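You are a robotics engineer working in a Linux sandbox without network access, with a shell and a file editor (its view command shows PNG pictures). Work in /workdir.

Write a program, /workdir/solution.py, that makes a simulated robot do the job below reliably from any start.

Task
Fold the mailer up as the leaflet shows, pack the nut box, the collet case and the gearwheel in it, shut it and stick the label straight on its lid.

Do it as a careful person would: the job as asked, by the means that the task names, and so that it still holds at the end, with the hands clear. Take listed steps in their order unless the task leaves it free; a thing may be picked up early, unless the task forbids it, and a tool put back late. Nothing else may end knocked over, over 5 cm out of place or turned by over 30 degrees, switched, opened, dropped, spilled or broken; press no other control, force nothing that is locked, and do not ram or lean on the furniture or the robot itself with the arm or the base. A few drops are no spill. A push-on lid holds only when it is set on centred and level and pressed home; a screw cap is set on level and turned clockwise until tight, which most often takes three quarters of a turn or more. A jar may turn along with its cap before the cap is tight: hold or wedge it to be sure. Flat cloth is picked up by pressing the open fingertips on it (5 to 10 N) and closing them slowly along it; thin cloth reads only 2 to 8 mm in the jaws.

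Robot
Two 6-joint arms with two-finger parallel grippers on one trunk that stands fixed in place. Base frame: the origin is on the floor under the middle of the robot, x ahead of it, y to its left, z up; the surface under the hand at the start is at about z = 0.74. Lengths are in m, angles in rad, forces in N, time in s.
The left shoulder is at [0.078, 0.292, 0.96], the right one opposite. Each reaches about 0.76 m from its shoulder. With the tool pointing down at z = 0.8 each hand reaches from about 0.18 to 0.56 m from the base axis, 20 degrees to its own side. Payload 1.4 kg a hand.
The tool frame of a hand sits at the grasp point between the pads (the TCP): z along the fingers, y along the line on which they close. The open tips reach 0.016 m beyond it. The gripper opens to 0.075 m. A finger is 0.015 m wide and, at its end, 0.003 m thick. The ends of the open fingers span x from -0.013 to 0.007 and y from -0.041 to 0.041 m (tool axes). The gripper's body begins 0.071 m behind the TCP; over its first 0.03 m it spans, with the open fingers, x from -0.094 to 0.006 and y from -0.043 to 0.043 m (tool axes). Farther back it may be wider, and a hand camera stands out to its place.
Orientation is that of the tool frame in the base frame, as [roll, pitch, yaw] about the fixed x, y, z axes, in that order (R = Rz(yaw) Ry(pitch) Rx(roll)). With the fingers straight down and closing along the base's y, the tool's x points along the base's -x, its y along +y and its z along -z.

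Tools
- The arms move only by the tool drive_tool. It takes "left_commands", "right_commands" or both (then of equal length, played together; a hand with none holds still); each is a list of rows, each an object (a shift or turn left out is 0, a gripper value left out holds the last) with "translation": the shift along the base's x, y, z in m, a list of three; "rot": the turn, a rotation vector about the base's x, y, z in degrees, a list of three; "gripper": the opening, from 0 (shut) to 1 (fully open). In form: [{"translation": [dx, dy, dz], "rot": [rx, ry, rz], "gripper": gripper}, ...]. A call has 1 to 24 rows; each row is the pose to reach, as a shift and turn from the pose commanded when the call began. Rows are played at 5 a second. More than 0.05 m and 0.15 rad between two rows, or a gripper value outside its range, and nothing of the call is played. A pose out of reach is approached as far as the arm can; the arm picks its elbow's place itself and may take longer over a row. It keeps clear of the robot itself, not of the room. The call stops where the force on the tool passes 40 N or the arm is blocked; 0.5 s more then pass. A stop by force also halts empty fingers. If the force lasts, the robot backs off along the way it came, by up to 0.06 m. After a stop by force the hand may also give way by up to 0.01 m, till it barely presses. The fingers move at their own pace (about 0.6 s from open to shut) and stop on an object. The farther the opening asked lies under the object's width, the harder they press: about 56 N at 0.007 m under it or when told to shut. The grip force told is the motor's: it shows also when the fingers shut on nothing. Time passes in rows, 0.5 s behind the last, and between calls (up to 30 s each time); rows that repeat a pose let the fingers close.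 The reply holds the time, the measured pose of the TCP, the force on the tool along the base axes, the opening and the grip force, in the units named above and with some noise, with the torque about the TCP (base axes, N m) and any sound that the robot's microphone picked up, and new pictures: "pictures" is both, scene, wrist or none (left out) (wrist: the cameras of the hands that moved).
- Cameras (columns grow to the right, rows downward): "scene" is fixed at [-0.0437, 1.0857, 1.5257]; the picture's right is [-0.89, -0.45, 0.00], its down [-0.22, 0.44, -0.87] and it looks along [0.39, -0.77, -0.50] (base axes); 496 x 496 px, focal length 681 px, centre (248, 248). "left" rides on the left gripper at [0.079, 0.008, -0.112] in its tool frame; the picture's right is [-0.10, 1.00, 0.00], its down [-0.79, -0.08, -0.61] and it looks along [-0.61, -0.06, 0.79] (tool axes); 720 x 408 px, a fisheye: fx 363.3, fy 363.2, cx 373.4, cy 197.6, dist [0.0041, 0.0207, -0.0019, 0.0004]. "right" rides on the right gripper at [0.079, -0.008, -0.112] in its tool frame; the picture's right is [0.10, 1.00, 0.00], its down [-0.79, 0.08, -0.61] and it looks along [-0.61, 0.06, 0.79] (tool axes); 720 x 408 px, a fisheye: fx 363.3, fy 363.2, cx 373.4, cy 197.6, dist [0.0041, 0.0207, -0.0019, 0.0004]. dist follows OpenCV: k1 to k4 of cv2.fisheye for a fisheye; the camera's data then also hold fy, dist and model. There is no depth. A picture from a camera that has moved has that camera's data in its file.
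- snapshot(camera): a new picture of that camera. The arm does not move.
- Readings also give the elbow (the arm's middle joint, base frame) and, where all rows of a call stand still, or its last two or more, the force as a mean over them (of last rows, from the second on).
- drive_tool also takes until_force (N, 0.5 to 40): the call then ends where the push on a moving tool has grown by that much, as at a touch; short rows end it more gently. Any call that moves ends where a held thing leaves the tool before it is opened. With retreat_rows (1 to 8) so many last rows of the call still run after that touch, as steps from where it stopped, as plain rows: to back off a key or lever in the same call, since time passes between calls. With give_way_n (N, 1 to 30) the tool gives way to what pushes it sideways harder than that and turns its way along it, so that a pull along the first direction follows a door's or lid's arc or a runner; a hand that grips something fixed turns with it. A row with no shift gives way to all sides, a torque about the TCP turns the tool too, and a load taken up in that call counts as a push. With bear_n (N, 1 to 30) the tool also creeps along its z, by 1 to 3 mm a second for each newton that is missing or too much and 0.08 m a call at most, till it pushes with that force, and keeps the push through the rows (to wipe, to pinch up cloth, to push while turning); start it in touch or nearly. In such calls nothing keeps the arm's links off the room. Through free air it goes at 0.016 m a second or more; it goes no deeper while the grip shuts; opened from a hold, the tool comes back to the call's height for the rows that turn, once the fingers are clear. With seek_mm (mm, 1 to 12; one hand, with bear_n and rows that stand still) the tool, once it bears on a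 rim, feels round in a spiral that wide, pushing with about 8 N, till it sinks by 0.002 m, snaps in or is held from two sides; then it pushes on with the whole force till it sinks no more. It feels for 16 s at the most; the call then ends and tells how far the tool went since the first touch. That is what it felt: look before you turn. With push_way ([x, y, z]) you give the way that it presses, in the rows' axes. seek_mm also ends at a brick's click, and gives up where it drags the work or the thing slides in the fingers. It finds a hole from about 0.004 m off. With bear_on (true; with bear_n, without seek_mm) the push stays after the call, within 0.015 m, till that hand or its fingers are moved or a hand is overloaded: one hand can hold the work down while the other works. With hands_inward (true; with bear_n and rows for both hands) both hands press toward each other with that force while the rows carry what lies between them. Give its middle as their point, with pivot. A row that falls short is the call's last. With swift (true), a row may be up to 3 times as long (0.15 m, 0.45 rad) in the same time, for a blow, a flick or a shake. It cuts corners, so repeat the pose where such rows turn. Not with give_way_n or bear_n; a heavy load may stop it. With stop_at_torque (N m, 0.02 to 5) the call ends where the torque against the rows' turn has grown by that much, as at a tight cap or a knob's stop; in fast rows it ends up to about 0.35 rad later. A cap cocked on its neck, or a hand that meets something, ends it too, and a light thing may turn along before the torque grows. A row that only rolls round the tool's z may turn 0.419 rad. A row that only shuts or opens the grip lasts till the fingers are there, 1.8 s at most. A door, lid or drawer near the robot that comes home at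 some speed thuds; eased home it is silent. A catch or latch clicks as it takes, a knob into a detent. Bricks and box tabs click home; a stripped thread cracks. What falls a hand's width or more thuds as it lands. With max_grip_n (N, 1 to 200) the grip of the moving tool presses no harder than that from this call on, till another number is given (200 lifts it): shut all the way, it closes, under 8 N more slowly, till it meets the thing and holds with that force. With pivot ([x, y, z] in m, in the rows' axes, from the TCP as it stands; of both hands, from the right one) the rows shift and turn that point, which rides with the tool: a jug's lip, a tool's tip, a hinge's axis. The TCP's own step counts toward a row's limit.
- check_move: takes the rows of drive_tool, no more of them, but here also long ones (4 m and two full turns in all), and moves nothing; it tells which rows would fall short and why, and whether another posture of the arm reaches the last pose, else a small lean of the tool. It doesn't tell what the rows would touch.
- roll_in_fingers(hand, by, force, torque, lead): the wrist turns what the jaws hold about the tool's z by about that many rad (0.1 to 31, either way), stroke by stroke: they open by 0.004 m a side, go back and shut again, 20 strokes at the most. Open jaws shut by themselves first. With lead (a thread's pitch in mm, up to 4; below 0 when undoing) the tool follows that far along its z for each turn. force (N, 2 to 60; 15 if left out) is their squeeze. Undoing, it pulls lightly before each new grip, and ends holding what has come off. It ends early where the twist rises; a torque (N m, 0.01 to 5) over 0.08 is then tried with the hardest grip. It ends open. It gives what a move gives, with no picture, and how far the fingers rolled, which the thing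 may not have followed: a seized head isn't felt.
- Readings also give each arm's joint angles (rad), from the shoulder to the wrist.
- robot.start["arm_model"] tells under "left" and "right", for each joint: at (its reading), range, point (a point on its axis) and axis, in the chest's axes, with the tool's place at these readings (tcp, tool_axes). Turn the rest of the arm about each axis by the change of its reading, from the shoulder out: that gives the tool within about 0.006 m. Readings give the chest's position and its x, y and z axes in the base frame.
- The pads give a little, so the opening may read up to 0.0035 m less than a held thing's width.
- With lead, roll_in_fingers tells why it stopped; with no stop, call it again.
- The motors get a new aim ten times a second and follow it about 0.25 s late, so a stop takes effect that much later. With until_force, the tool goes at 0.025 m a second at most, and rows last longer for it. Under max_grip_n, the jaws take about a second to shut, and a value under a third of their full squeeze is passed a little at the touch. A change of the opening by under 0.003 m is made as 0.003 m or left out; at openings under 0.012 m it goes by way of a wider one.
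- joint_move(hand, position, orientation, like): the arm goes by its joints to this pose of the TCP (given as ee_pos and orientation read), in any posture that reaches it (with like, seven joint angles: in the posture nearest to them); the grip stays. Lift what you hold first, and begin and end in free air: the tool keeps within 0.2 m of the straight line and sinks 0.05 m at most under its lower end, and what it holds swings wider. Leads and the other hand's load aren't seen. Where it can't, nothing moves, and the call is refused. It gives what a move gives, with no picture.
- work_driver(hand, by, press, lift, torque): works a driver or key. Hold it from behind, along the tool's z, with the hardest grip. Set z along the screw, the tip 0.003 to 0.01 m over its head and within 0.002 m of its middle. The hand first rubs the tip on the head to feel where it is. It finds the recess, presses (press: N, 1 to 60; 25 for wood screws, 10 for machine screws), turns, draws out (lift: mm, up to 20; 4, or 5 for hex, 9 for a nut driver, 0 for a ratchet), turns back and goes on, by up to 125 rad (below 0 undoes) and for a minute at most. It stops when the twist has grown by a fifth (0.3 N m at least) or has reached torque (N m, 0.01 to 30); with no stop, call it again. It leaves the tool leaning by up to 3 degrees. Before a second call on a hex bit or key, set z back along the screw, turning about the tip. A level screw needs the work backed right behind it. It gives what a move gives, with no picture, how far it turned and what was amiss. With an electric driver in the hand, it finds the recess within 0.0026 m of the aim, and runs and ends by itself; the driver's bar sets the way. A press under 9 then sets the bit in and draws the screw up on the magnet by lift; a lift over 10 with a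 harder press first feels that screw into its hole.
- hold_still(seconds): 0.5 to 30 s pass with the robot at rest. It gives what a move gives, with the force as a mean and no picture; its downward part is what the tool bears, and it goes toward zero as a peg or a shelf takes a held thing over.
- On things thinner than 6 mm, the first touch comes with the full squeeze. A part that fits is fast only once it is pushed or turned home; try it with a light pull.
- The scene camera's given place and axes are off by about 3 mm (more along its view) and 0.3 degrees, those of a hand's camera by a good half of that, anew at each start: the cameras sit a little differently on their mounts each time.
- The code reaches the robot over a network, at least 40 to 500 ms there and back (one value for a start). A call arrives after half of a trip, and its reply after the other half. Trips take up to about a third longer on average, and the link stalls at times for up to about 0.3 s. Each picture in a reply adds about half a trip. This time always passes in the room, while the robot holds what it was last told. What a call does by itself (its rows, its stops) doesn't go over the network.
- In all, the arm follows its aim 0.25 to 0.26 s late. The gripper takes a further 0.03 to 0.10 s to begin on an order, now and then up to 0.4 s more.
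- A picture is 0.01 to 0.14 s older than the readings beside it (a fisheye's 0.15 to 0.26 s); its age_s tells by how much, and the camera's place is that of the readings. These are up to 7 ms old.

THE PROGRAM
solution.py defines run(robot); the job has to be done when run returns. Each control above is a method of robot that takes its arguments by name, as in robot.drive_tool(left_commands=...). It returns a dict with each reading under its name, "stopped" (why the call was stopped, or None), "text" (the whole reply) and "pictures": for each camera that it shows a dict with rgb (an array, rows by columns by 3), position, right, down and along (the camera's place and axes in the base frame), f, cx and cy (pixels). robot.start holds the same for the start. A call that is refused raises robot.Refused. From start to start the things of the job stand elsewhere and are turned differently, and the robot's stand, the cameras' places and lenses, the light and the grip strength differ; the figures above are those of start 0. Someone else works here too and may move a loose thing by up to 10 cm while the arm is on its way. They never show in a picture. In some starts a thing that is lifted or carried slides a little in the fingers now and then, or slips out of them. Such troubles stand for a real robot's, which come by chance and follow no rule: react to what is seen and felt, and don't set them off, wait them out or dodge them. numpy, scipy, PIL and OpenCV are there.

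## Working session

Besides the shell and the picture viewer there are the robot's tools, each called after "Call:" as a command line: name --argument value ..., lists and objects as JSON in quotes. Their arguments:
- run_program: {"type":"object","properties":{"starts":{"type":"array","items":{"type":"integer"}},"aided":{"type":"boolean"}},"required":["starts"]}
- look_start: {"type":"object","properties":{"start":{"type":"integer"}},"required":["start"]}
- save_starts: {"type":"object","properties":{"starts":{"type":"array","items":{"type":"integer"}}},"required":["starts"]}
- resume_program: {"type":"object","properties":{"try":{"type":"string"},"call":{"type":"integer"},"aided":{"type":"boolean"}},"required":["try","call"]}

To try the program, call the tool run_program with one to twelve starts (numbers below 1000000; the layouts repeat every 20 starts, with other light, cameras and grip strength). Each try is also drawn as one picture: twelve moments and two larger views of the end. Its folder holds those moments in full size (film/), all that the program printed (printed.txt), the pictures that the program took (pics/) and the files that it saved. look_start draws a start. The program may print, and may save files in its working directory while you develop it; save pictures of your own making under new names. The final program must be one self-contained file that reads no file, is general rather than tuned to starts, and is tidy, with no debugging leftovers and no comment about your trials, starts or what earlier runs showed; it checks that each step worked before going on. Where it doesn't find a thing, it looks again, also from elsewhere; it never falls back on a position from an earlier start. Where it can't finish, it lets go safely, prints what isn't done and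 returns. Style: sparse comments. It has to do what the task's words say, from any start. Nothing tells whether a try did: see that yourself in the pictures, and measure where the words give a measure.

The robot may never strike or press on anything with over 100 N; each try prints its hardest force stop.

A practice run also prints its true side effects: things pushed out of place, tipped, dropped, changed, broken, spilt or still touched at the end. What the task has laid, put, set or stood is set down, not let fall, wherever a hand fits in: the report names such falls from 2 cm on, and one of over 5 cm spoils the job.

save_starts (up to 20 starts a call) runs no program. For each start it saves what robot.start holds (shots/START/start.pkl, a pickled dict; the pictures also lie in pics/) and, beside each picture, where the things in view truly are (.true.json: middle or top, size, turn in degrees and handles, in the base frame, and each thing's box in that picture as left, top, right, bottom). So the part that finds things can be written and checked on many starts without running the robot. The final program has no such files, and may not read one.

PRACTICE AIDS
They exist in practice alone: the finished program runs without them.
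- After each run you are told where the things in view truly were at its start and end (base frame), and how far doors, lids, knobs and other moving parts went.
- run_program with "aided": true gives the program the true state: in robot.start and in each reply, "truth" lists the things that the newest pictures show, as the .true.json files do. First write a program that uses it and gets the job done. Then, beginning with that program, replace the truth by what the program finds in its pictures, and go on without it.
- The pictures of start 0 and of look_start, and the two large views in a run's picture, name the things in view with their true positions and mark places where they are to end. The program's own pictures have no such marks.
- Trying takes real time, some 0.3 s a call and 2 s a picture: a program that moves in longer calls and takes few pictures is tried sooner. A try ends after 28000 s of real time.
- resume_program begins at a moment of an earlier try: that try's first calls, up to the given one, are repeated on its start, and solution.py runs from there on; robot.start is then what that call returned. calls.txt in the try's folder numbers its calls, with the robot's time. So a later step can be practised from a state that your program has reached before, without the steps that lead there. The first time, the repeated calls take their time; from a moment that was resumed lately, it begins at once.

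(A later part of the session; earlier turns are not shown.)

```bash
cd /workdir; ls dev; wc -l dev/*.py
```

```text
an1.py
an2.py
an3.py
an4.py
an5.py
an6.py
an7.py
arm.py
base0.py
base1.py
box.py
cam.py
clear.py
cp.py
e1.py
e2.py
e3.py
e4.py
e5.py
e6.py
e7.py
e8.py
flat.py
kin.py
lay.py
m.py
mk
ops.py
ops_old.py
pr
tools.py
   13 dev/an1.py
   27 dev/an2.py
   12 dev/an3.py
   20 dev/an4.py
   21 dev/an5.py
   22 dev/an6.py
   13 dev/an7.py
    1 dev/arm.py
   39 dev/base0.py
  126 dev/base1.py
   30 dev/box.py
   30 dev/cam.py
   65 dev/clear.py
    2 dev/cp.py
   14 dev/e1.py
   19 dev/e2.py
   14 dev/e3.py
   24 dev/e4.py
   12 dev/e5.py
   15 dev/e6.py
   18 dev/e7.py
   23 dev/e8.py
   39 dev/flat.py
   42 dev/kin.py
   28 dev/lay.py
   14 dev/m.py
  104 dev/ops.py
   80 dev/ops_old.py
   13 dev/tools.py
  880 total
```

```bash
cd /workdir/dev; cat kin.py cam.py box.py base1.py ops.py e8.py mk
```

```text
import numpy as np, cv2, math
from scipy.spatial.transform import Rotation as Rot

def rotv(v): return Rot.from_rotvec(np.asarray(v,float)).as_matrix()
def logr(R): return Rot.from_matrix(R).as_rotvec()
def rx(a): return rotv([math.radians(a),0,0])
def ry(a): return rotv([0,math.radians(a),0])
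def rz(a): return rotv([0,0,math.radians(a)])
def pose(p,R=None):
    T=np.eye(4); T[:3,3]=p
    if R is not None: T[:3,:3]=R
    return T
def inv(T): return pose(-T[:3,:3].T@T[:3,3],T[:3,:3].T)
DOWN=np.diag([-1.,1.,-1.])
J=[0,1,3,4,5,6]
class Chain:
    def __init__(s,m,chest):
        s.q0=np.array(m['at'])[J]; s.lim=np.array(m['range'])[J]
        s.pt=np.array(m['point'])[J]+chest; s.ax=np.array(m['axis'])[J]
        s.ax/=np.linalg.norm(s.ax,axis=1)[:,None]
        s.T0=pose(np.array(m['tcp'])+chest,Rot.from_matrix(np.array(m['tool_axes']).T).as_matrix())
    def fk(s,q,full=False):
        T=np.eye(4); P=[];A=[]
        for i in range(6):
            P.append(T[:3,:3]@s.pt[i]+T[:3,3]); A.append(T[:3,:3]@s.ax[i])
            R=cv2.Rodrigues(s.ax[i]*(q[i]-s.q0[i]))[0]
            T=T@pose(s.pt[i]-R@s.pt[i],R)
        T=T@s.T0
        return (T,np.array(P),np.array(A)) if full else T
    def jac(s,q):
        T,P,A=s.fk(q,True)
        return T,np.vstack([np.cross(A,T[:3,3]-P).T,A.T])
    def ik(s,G,q,n=40):
        q=np.array(q,float)
        for _ in range(n):
            T,Jm=s.jac(q)
            e=np.r_[G[:3,3]-T[:3,3],0.2*cv2.Rodrigues(G[:3,:3]@T[:3,:3].T)[0].ravel()]
            if np.linalg.norm(e)<1e-5: break
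            Jm[3:]*=0.2
            dq=np.linalg.solve(Jm.T@Jm+1e-5*np.eye(6),Jm.T@e)
            q=np.clip(q+dq/max(1,np.abs(dq).max()/0.4),s.lim[:,0],s.lim[:,1])
        return q,np.linalg.norm(e)
def cam_pose(p):
    R=np.array([p['right'],p['down'],p['along']],float).T
    u,_,vt=np.linalg.svd(R)
    return pose(p['position'],u@vt)
def project(p,X,C):
    Y=(np.asarray(X,float)-C[:3,3])@C[:3,:3]
    if p.get('model')=='fisheye':
        r=np.hypot(Y[...,0],Y[...,1])+1e-12; t=np.arctan2(r,Y[...,2]); k=p['dist']; t2=t*t
        d=t*(1+t2*(k[0]+t2*(k[1]+t2*(k[2]+t2*k[3]))))/r
        return np.stack([p['cx']+p['f']*d*Y[...,0],p['cy']+p['fy']*d*Y[...,1]],-1)
    z=np.maximum(Y[...,2],1e-3)
    return np.stack([p['cx']+p['f']*Y[...,0]/z,p['cy']+p['f']*Y[...,1]/z],-1)
def rays(p,uv,C):
    uv=np.asarray(uv,float)
    x=(uv[...,0]-p['cx'])/p['f']; y=(uv[...,1]-p['cy'])/p.get('fy',p['f'])
    if p.get('model')=='fisheye':
        d=np.hypot(x,y)+1e-12; t=d.copy(); k=p['dist']
        for _ in range(8):
            t2=t*t; t=d/(1+t2*(k[0]+t2*(k[1]+t2*(k[2]+t2*k[3]))))
        v=np.stack([np.sin(t)*x/d,np.sin(t)*y/d,np.cos(t)],-1)
    else:
        v=np.stack([x,y,np.ones_like(x)],-1); v/=np.linalg.norm(v,axis=-1,keepdims=True)
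    return v@C[:3,:3].T
def on_plane(p,uv,C,z):
    v=rays(p,uv,C); return C[:3,3]+v*((z-C[2,3])/v[...,2])[...,None]
def top_view(p,C,F,x0,x1,y0,y1,res):
    X,Y=np.meshgrid(np.arange(x1,x0,-res),np.arange(y1,y0,-res),indexing='ij')
    P=np.stack([X,Y,0*X],-1)@F[:3,:3].T+F[:3,3]
    uv=project(p,P,C).astype(np.float32)
    return cv2.remap(p['rgb'],uv[...,0],uv[...,1],cv2.INTER_CUBIC)
CARD=3.0
def _panels():
    def full(h): return h+[(x,-y) for x,y in h[::-1] if y]
    notch=[(-116.5+10*math.cos(a),10*math.sin(a)) for a in np.radians([0,30,60,90])]
    P={'base':(None,(0,0),(1,0),full([(-51.5,83.2),(51.5,83.2)])),
       'front':('base',(-51.5,0),(-1,0),full(notch+[(-116.5,80),(-51.5,80)])),
       'back':('base',(51.5,0),(1,0),full([(51.5,80),(116.5,80)])),
       'lid':('back',(116.5,0),(1,0),full([(116.5,72.5),(215.5,72.5)])),
       'flap':('lid',(215.5,0),(1,0),full([(215.5,68),(258,68),(266,65),(272,59),(275,50)]))}
    ear=[(54.5,80),(54.5,125),(57,128),(99,128),(112,105),(114.5,80)]
    for n,s in(('L',1),('R',-1)):
        for name,parent,y,poly in(
            ('front ear','front',80,[(-x,y) for x,y in ear]),('back ear','back',80,ear),
            ('outer','base',83.2,[(-53,83.2),(-53,148.3),(53,148.3),(53,83.2)]),
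            ('top','outer'+n,148.3,[(-49,148.3),(-49,155.1),(49,155.1),(49,148.3)]),
            ('inner','top'+n,155.1,[(-49,155.1),(-46.5,218.1),(-9,218.1),(-9,221),(9,221),(9,218.1),(46.5,218.1),(49,155.1)]),
            ('wing','lid',72.5,[(118.5,72.5),(121,83),(128,97),(141,113),(157,125),(165,128),(190,128),(209,72.5)])):
            P[name+n]=(parent,(0,s*y),(0,s),[(x,s*y) for x,y in poly])
    return {k:(p,np.r_[h,CARD/2]/1e3,np.array([d[1],-d[0],0.]),np.c_[np.array(poly,float),np.full(len(poly),CARD/2)]/1e3) for k,(p,h,d,poly) in P.items()}
PANELS=_panels()
def frames(F,folds):
    T={}
    for k,(parent,h,ax,_) in PANELS.items():
        if parent is None: T[k]=F; continue
        a=folds.get(k,0)
        if a:
            R=cv2.Rodrigues(ax*math.radians(a))[0]; T[k]=T[parent]@pose(h-R@h,R)
        else: T[k]=T[parent]
    return T
def apply(T,P): return np.asarray(P,float)@T[:3,:3].T+T[:3,3]
import json,pickle,time,re
from scipy.optimize import least_squares
np.set_printoptions(suppress=True,precision=4,linewidth=200)
KP=np.array([80,80,80,10,10,10.])
TIP=np.array([-0.003,0,0.016])
HANDS=('left','right')
def aim(tip,yaw=0,pitch=0,roll=0,spin=0,off=TIP):
    R=rz(yaw)@ry(-pitch)@rx(roll)@rz(spin)@DOWN
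    return pose(np.asarray(tip,float)-R@off+[0,0,0.009*abs(R[2,0])+0.002*abs(R[2,1])],R)
def lerp(A,B,u): return pose(A[:3,3]+(B[:3,3]-A[:3,3])*u,rotv(logr(B[:3,:3]@A[:3,:3].T)*u)@A[:3,:3])
def steps(A,B,step,turn): return max(1,math.ceil(max(np.linalg.norm(B[:3,3]-A[:3,3])/step,np.linalg.norm(logr(B[:3,:3]@A[:3,:3].T))/turn)-1e-6))
class Bot:
    def __init__(s,robot):
        s.r=robot; s.last=robot.start
        s.ch={h:Chain(ARM[h],np.array([0,0,0.96])) for h in HANDS}
        s.cmd={h:s.read(h) for h in HANDS}
        s.dq={h:np.zeros(6) for h in HANDS}; s.mount={h:np.eye(4) for h in HANDS}
        s.goal=dict(s.cmd); s.f={h:np.zeros(3) for h in HANDS}; s.at={h:TIP for h in HANDS}; s.log=[]; s.n=0; s.calls=[]
    def q(s,h,r=None): return np.array((r or s.last)[h+'_joint angles'])[J]
    def read(s,h,r=None):
        r=r or s.last
        return pose(r[h+'_ee_pos'],Rot.from_euler('xyz',r[h+'_orientation']).as_matrix())
    def true(s,h,r=None):
        q=s.q(h,r); return s.ch[h].fk(q+s.dq[h])@inv(s.ch[h].fk(q))@s.read(h,r)
    def tip(s,h): T=s.true(h); return T[:3,3]+T[:3,:3]@TIP-[0,0,0.009*abs(T[2,0])+0.002*abs(T[2,1])]
    def cam(s,h,r):
        if h=='scene': return cam_pose(r['pictures'][h])
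        return s.true(h,r)@inv(s.read(h,r))@cam_pose(r['pictures'][h])@s.mount[h]
    def tocmd(s,h,G,q,f):
        q,e=s.ch[h].ik(G,q)
        if e>2e-3: print('  unreachable',h,G[:3,3],round(e,4),q)
        T,Jm=s.ch[h].jac(q)
        bend=Jm.T@np.r_[f,np.cross(T[:3,:3]@s.at[h],f)]/KP
        return s.ch[h].fk(q-s.dq[h]+bend)@inv(T)@G,q
    def go(s,left=None,right=None,gl=None,gr=None,step=0.03,turn=0.12,hold=0,**kw):
        G={'left':left,'right':right}; g={'left':gl,'right':gr}
        hs=[h for h in G if G[h] is not None or g[h] is not None]
        W={h:[s.goal[h]]+([s.goal[h]] if G[h] is None else G[h] if isinstance(G[h],list) else [G[h]]) for h in hs}
        m=max(len(w) for w in W.values()); P={h:[] for h in hs}
        for h in hs: W[h]+=[W[h][-1]]*(m-len(W[h]))
        for i in range(m-1):
            n=max(1,max(int(math.ceil(max(np.linalg.norm(W[h][i+1][:3,3]-W[h][i][:3,3])/step,np.linalg.norm(logr(W[h][i+1][:3,:3]@W[h][i][:3,:3].T))/turn)-1e-6)) for h in hs))
            for h in hs: P[h]+=[lerp(W[h][i],W[h][i+1],k/n) for k in range(1,n+1)]
        for h in hs: P[h]+=[P[h][-1]]*hold
        return s.path(P,g,**kw)
    def path(s,P,g={},pictures=None,fl=None,fr=None,ramp=None,**kw):
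        n=len(next(iter(P.values()))); f0=dict(s.f); f1={h:s.f[h] if f is None else np.array(f,float) for h,f in zip(HANDS,(fl,fr))}; ramp=ramp or n
        rows=[]; q={h:s.q(h) for h in P}; prev=dict(s.cmd)
        for k in range(n):
            T={}
            for h in P:
                s.f[h]=f1[h][min(k,len(f1[h])-1)] if f1[h].ndim==2 else f0[h]+(f1[h]-f0[h])*min(1,(k+1)/ramp)
                T[h],q[h]=s.tocmd(h,P[h][k],q[h],s.f[h]); s.goal[h]=P[h][k]
            m=max(steps(prev[h],T[h],0.045,0.14) for h in P)
            rows+=[{h:(lerp(prev[h],T[h],i/m),None if g.get(h) is None else float(g[h] if np.isscalar(g[h]) else g[h][min(k,len(g[h])-1)])) for h in P} for i in range(1,m+1)]; prev=T
        for i in range(0,len(rows),24):
            a={}
            for h in P:
                A=s.cmd[h]; a[h+'_commands']=[]
                for r in rows[i:i+24]:
                    T,o=r[h]; row={'translation':(T[:3,3]-A[:3,3]).tolist(),'rot':np.degrees(logr(T[:3,:3]@A[:3,:3].T)).tolist()}
                    if o is not None: row['gripper']=o
                    a[h+'_commands'].append(row)
                s.cmd[h]=T
            if pictures and i+24>=len(rows): a['pictures']=pictures
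            s.last=s.r.drive_tool(**a,**kw); s.n+=1
            extra=[l for l in s.last['text'].split('\n') if l.split(':')[0] not in s.r.start and 'mean force' not in l and 'allow a turn' not in l and 'stops so far' not in l]
            s.calls.append((a,kw,{k:v for k,v in s.last.items() if k!='pictures'},dict(s.cmd)))
            if extra: print('  TEXT',s.n,extra)
            short=[h for h in P if any(l.startswith(h+' hand') and str(len(a[h+'_commands'])) in re.findall(r'\d+',l.split('(')[0]) for l in extra)]
            if s.last['stopped'] or short:
                if s.last['stopped']: print('  STOP',s.last['stopped'])
                for h in P: s.cmd[h]=s.read(h); s.goal[h]=s.true(h); s.f[h]=np.zeros(3)
                break
        if pictures: s.keep(s.last)
        return s.last
    def push(s,h):
        q=s.ch[h].ik(s.read(h),s.q(h))[0]; tau=KP*(s.ch[h].ik(s.cmd[h],q)[0]-q); T,Jm=s.ch[h].jac(q)
        A=(Jm[:3]+np.cross(Jm[3:].T,T[:3,:3]@s.at[h]).T).T; w=1/np.array([.3,.3,.3,.06,.06,.06])
        return np.linalg.lstsq(A*w[:,None],tau*w,rcond=None)[0]
    def keep(s,r):
        s.log.append({'truth':r.get('truth'),'T':{h:s.true(h) for h in HANDS},'pics':{c:dict(p,C=s.cam(c,r)) for c,p in r['pictures'].items()},'r':{k:v for k,v in r.items() if k!='pictures'}})
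    def snap(s,c):
        r=s.r.snapshot(camera=c); s.n+=1; s.last=dict(s.last,**r); s.keep(s.last); return s.last
    def state(s):
        return dict(cmd=s.cmd,dq=s.dq,mount=s.mount,goal=s.goal,f=s.f,n=s.n)
    def tell(s,tag,h=None,F=np.eye(4),cam=None):
        if cam: s.snap(cam)
        o=f'{tag} n={s.n}'
        for k in([h] if h else []):
            o+=f" tip {np.round(1e3*(inv(F)@np.r_[s.tip(k),1])[:3],1)} lag {np.round(1e3*F[:3,:3].T@(s.goal[k][:3,3]-s.true(k)[:3,3]),1)} F {np.round(F[:3,:3].T@s.push(k),1)} op {s.last[k+'_opening']*1e3:.1f} g {s.last[k+'_gripper_force']} rot {np.round(np.degrees(F[:3,:3].T@logr(s.true(k)[:3,:3]@s.goal[k][:3,:3].T)),1)}"
        if cam:
            for t in s.last.get('truth',[]):
                if t['name']=='mailer': o+=f" | M {t['centre']} {t['yaw']} {t['tilt']}"
                if 'now' in t and abs(t['now'])>0.5: o+=f" | {''.join(w[0] for w in t['name'].split()[1:])} {t['now']:.0f}"
        print(o)
def true_frame(truth):
    m=[t for t in truth if t['name']=='mailer'][0]
    return pose([m['centre'][0],m['centre'][1],0.74],rz(m['yaw']+90))
def calibrate(b,F):
    c=F[:3,3]; D={h:[] for h in HANDS}; F2=F@pose([0,0,0.0025])
    for h,o,sg in(('left','right',1),('right','left',-1)):
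        b.go(**{o:pose([0.27,-sg*0.38,0.97],DOWN)})
        for dx,dy,z,yaw,p in[(-0.08,0.03,0.87,0,0),(-0.09,0.0,0.79,-30,20),(0,0.06,0.80,-80,15),(-0.03,0.12,0.84,-20,0)]:
            r=b.go(**{h:aim([c[0]+dx,c[1]+sg*dy,z],sg*yaw,p)},hold=2,pictures='wrist'); p=r['pictures'][h]
            C,res,ok,uv,Hs=fit_flat(p,cam_pose(p),F2); D[h].append((b.q(h),b.read(h),inv(b.read(h))@cam_pose(p),C))
        b.go(**{h:aim([c[0]-0.03,c[1]+sg*0.15,0.9])})
    def res(x):
        o=[x[24:26]/0.001,x[26:]/0.006]; E=F@pose([x[24],x[25],0],rotv([0,0,x[26]]))@inv(F)
        for i,h in enumerate(HANDS):
            y=x[12*i:12*i+12]; o+=[y[:6]/0.03,y[6:9]/0.0012,y[9:]/0.002]
            for q,T,M,C in D[h]:
                Tt=b.ch[h].fk(q+y[:6])@inv(b.ch[h].fk(q))@T; Tm=E@C@inv(M@pose(y[6:9],rotv(y[9:])))
                o+=[(Tm[:3,3]-Tt[:3,3])*1e3,np.degrees(logr(Tm[:3,:3]@Tt[:3,:3].T))*4]
        return np.concatenate(o)
    f=least_squares(res,np.zeros(27),x_scale=1e-2); x=f.x; print('cal cost',f.cost,x[24:])
    for i,h in enumerate(HANDS):
        y=x[12*i:12*i+12]; b.dq[h]=y[:6]; b.mount[h]=pose(y[6:9],rotv(y[9:])); b.goal[h]=b.true(h)
    return F@pose([x[24],x[25],0],rotv([0,0,x[26]]))
def dump(b,name='log.pkl',**kw): pickle.dump(dict(log=b.log,calls=b.calls,state=b.state(),**kw),open(name,'wb'))

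def restore(b,st):
    for k in set(st)&{'cmd','dq','mount','goal','f'}: setattr(b,k,{h:np.array(st[k][h]) for h in HANDS})
    b.n=st['n']
def checkpoint(b,name,**kw):
    pickle.dump(dict(b.state(),**kw),open(f'cp_{name}.pkl','wb')); print('CHECKPOINT',name,b.n)
OTHER={'left':'right','right':'left'}; SIDE={'left':1,'right':-1}
NAMES={'front wall':'front','back wall':'back','lid':'lid','tuck flap':'flap'}
for _w,_n in(('left','L'),('right','R')):
    NAMES.update({f'{_w} front ear':'front ear'+_n,f'{_w} back ear':'back ear'+_n,f'{_w} outer wall':'outer'+_n,f'{_w} wall top':'top'+_n,f'{_w} inner wall':'inner'+_n,f'{_w} lid wing':'wing'+_n})
def sin(a): return math.sin(math.radians(a))
def cos(a): return math.cos(math.radians(a))
class Job:
    def __init__(s,b,F,folds=None): s.b=b; s.F=F; s.folds=dict(folds or {})
    def A(s,x,y,z,*a,**k): return s.F@aim(np.array([x,y,z])/1e3,*a,**k)
    def V(s,*v): return s.F[:3,:3]@v
    def P(s,h,p,R,t):
        s.b.at[h]=np.array(t)/1e3; return s.F@pose((np.array(p,float)-R@t)/1e3,R)
    def go(s,h,G=None,g=None,f=None,**kw):
        a={h:G,'g'+h[0]:None if g is None else (np.array(g)/75).clip(0,1)}
        if np.ndim(a['g'+h[0]])==0 and g is not None: a['g'+h[0]]=float(a['g'+h[0]])
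        if f is not None: a['f'+h[0]]=np.array(f,float)@s.F[:3,:3].T
        return s.b.go(**a,**kw)
    def op(s,h): return s.b.last[h+'_opening']*1e3
    def grip(s,h): return s.b.last[h+'_gripper_force']
    def wait(s,t): s.b.last=dict(s.b.last,**s.b.r.hold_still(seconds=t)); s.b.n+=1
    def look(s,cam,move=True):
        s.b.snap(cam); seen={}; m=''
        for t in s.b.last['truth']:
            if t['name']=='mailer':
                m=f"M {t['centre']} {t['yaw']+90:.0f} {t['tilt']}"
                if move: s.F=pose([t['centre'][0],t['centre'][1],0.74],rz(t['yaw']+90))
            elif t['name'][7:] in NAMES and 'now' in t: seen[NAMES[t['name'][7:]]]=t['now']
        s.folds.update(seen)
        return m+' '+' '.join(f"{k.replace('front ear','fe').replace('back ear','be')} {v:.0f}" for k,v in sorted(seen.items()) if abs(v)>1.5)
    def see(s,tag,h,cam=None,move=False):
        b=s.b; p=1e3*apply(inv(s.F),apply(b.true(h),b.at[h])); g=1e3*apply(inv(s.F),apply(b.goal[h],b.at[h])); f=s.F[:3,:3].T@b.push(h)
        n=lambda v,k:','.join(f'{x:.{k}f}' for x in v)
        print(f'{tag} n{b.n} p {n(p,0)} lag {n(g-p,0)} F {n(f,1)} op {s.op(h):.1f} g {s.grip(h)}','' if cam is False else '| '+s.look(cam or h,move))
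    def save(s,name): checkpoint(s.b,name,F=s.F,folds=s.folds,at=s.b.at)
    def press(s,h,x,y,az,pitch,force=28,spin=0):
        s.b.at[h]=TIP; s.held=np.array([x,y]); G=lambda z,d=0:pose(-d*s.A(x,y,z,az,pitch,0,spin)[:3,2])@s.A(x,y,z,az,pitch,0,spin)
        s.go(h,[G(50,0.06),G(10)],0,hold=1,max_grip_n=30)
        T,Jm=s.b.ch[h].jac(s.b.q(h)); force=min(force,4.0/np.abs(Jm[2,3:]+np.cross(Jm[3:,3:].T,T[:3,:3]@TIP)[:,2]).max())
        s.go(h,G(3),f=(0,0,-force),hold=3,ramp=4); s.see('hold',h,False)
    def release(s,h):
        b=s.b; s.go(h,f=(0,0,0),G=b.goal[h],hold=2); s.go(h,pose([0,0,0.047]-0.06*b.goal[h][:3,2])@b.goal[h])
    def arc(s,h,W,T,A,f,tol=0.002,tries=4):
        b=s.b
        for k in range(tries):
            s.go(h,[W(a) for a in A],f=[f*T(a) for a in A],hold=2); A=A[-1:]
            lag=(apply(b.goal[h],b.at[h])-apply(b.true(h),b.at[h]))@s.V(*T(A[0]))
            f=min(f+max(lag,-0.005)*150,8)
            if lag<tol: break
        return f
    def pad(s,h,hinge,az,sg,op,pitch):
        Z=rz(az); u=lambda a:Z@[cos(a),0,sin(a)]
        def P(a,r,lean,dz=0,dy=0):
            R=Z@ry(-lean)@rz(sg*90)@ry(-pitch)@DOWN
            return s.P(h,np.r_[hinge,dz]+r*u(a)+Z@[0,dy,0],R,np.array([4 if pitch>0 else -3,np.sign((Z.T@R[:,1])[0])*op/2,16]))
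        def aimed(f,a,r):
            d=Z.T@(np.r_[s.held-hinge,0]-r*u(a)); return f+Z[:,1]*(Z[:,0]@f)*d[1]/d[0]
        return u,P,aimed
    def carry(s,h,hinge,az,sg,length,top,lean=lambda a:-8,pitch=0,side=0,op=40,push=7,wait=8,stops=()):
        u,P,aimed=s.pad(h,hinge,az,sg,op,pitch); l0=lean(0)
        force=lambda a:aimed(-push*u(a)+(0.5+a/60)*u(a+90),a,length)
        s.go(h,P(0,length+8,l0,50,side),op,f=(0,0,0),hold=2,max_grip_n=40); s.go(h,P(0,length+8,l0,5,side),hold=1)
        s.go(h,P(0,length+7,l0,0,side),f=(0,0,-4),hold=2)
        s.go(h,[P(0,length+3,l0),P(0,length,l0)],f=aimed(-push*u(0),0,length)+[0,0,-4],hold=3,step=0.005); s.see('contact',h,False)
        s.go(h,P(1,length,l0),f=aimed(-push*u(0),0,length),hold=1); A=[2,3.5,5,6.5,8]+list(range(11,top+1,3)); i=0
        for e in list(stops)+[top]:
            B=[a for a in A[i:] if a<=e]; i+=len(B)
            s.go(h,[P(a,length,lean(a)) for a in B],f=[force(a) for a in B],hold=1); s.see(f' {B[-1]}',h); a=B[-1]
            if s.grip(h)<0.4 and a<60: print('SLIPPED'); break
        s.wait(wait)
        s.go(h,P(a,length,lean(a)),f=(0,0,0),hold=1)
        s.go(h,[P(x,length+4+2*k,lean(x)) for k,x in enumerate(np.linspace(a,a*0.6,5))])
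        s.go(h,pose(-0.05*s.b.goal[h][:3,2])@s.b.goal[h],hold=1); s.see('rest',h,move=True)
    def seat(s,h,hinge,az,sg,length,a0,top,pitch=0,op=40,lean=-8):
        u,P,aimed=s.pad(h,hinge,az,sg,op,pitch)
        W=lambda a:P(a,length,lean,1.5-13) if a<85 else P(a,length-14,lean,1.5)
        s.go(h,[P(a0-10,length+10,lean,50),P(a0-10,length+10,lean,-min(12,(length+10)*sin(a0-10)-3))],op,hold=1,max_grip_n=40)
        s.go(h,W(a0),f=aimed(-(3*cos(a0)+2)*u(0),a0,length),hold=1)
        A=np.arange(a0+5,min(top,80)+1,5.)
        s.go(h,[W(a) for a in A],f=[aimed(-(3*cos(a)+2.5)*u(0),a,length) for a in A],hold=1); s.see('seat',h)
        return W,lambda a:u(a+90)
def resume(robot):
    b=Bot(robot); restore(b,CP); b.at=CP.get('at',b.at); return b,Job(b,CP['F'],CP.get('folds'))
def flick(s,h,hinge,az,sg,length,top,pitch=0,side=0,op=20,push=8,wait=4,lean=-5):
    u,P,aimed=s.pad(h,hinge,az,sg,op,pitch)
    force=lambda a:aimed(-push*u(a)+(2+a/60)*u(a+90),a,length)
    s.go(h,P(0,length+8,lean,50,side),op,f=(0,0,0),hold=2,max_grip_n=40); s.go(h,P(0,length+8,lean,5,side),hold=1)
    s.go(h,P(0,length+7,lean,0,side),f=(0,0,-5),hold=2)
    s.go(h,[P(0,length+3,lean),P(0,length,lean)],f=aimed(-push*u(0),0,length)+[0,0,-5],hold=3,step=0.005); s.see('contact',h,False)
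    A=[0,3,7]+list(range(12,top+1,6))
    s.go(h,[P(a,length,lean) for a in A],f=[force(a) for a in A],hold=1); s.see('top',h); a=A[-1]
    s.wait(wait); s.see('held',h,False)
    s.go(h,P(a,length,lean),f=(0,0,0),hold=1)
    s.go(h,[P(x,length+4+k,lean,0,side*k/4) for k,x in enumerate(np.linspace(a,a*0.4,5))],hold=1); s.see('rest',h,move=True)
def hook(s,h,hinge,az,sg,length,a0,top,op=30):
    u,P,aimed=s.pad(h,hinge,az,sg,op,0); lean=lambda a:max(-8,a-52)
    def W(a,r=length,d=10,dy=0): G=P(a,r,lean(a),0,dy); return pose(d/1e3*G[:3,2])@G
    s.go(h,W(a0,length+7,min(10,length*sin(a0)-1),-8),op,hold=2)
    force=lambda a:aimed(-(2*cos(a)+2.5)*u(lean(a)),a,length)
    s.go(h,W(a0,d=min(10,length*sin(a0))),f=force(a0),hold=2); s.see('seat',h)
    for A in(np.arange(a0+5,50,5.),np.arange(50,top+1,5.)):
        s.go(h,[W(a) for a in A],f=[force(a) for a in A],hold=1); s.see(f' {A[-1]:.0f}',h)
    s.wait(8)
    s.go(h,[W(a,length+2) for a in np.linspace(top,top*0.55,4)],f=[(0,0,0)],hold=1); s.go(h,W(top*0.45,length+5,5,-3),hold=1); s.see('rest',h)
    s.go(h,W(top*0.45,length+5,-15,-3)); s.go(h,pose(s.V(-0.05,-0.04,0.04))@s.b.goal[h],hold=1); s.see('off',h,move=True)
def zfold(j,h,G0,top=134,lam=42):
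    b=j.b; L0=inv(j.F)@G0
    def W(a):
        l=lam*math.tanh(a/lam*1.1)
        return j.F@frames(np.eye(4),{'back':a,'lid':l-a})['lid']@L0
    T=lambda a:np.array([-sin(a),0,cos(a)])
    for A in([2,5,8,12,16,20],np.arange(25,61,5.),np.arange(65,101,5.),np.arange(105,121,5.)):
        j.go(h,[W(a) for a in A],f=[(1.5+a/70)*T(a) for a in A],hold=1); j.see(f' {A[-1]:.0f}',h)
        if j.op(h)<30: return
    f=j.arc(h,W,T,[125,130,top],3.2); j.see(f'f {f:.1f}',h); j.wait(8); j.see('held',h,'scene')
    j.go(h,[W(a) for a in(125,115,105,95,85)],f=[(0,0,0)],hold=1); j.see('back',h)
    j.go(h,g=75,hold=2); j.go(h,pose(-0.05*b.goal[h][:3,2])@b.goal[h],hold=1); j.see('rest',h,move=True)
def run(robot):
    b,j=resume(robot); h='right'
    j.press('left',-15,50,-90,45)
    G=lambda z:j.A(168,-107,z,99,0)
    b.at[h]=TIP
    j.go(h,[j.A(100,-120,110,90,0),G(60),G(10)],75,hold=2); j.see('over',h)
    j.go(h,G(0),f=(0,0,-5),hold=2); j.see('down',h,False)
    j.go(h,g=0,hold=5,max_grip_n=20); j.see('pinch',h)
    j.go(h,G(0),f=(0,0,0),hold=1); j.save('p')
    if j.op(h)>30: zfold(j,h,G(0))
    j.save('b'); dump(b)
#!/bin/bash
# mk [cp.pkl] files...
cd /workdir/dev
if [[ $1 == *.pkl ]]; then python3 -c "
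import pickle,base64;print('import pickle,base64\nCP=pickle.loads(base64.b64decode(%r))'%base64.b64encode(open('$1','rb').read()))" > cp.py; shift; else echo > cp.py; fi
cat kin.py cam.py flat.py arm.py box.py base1.py ops.py cp.py "$@" > ../solution.py; python3 -m py_compile ../solution.py
```

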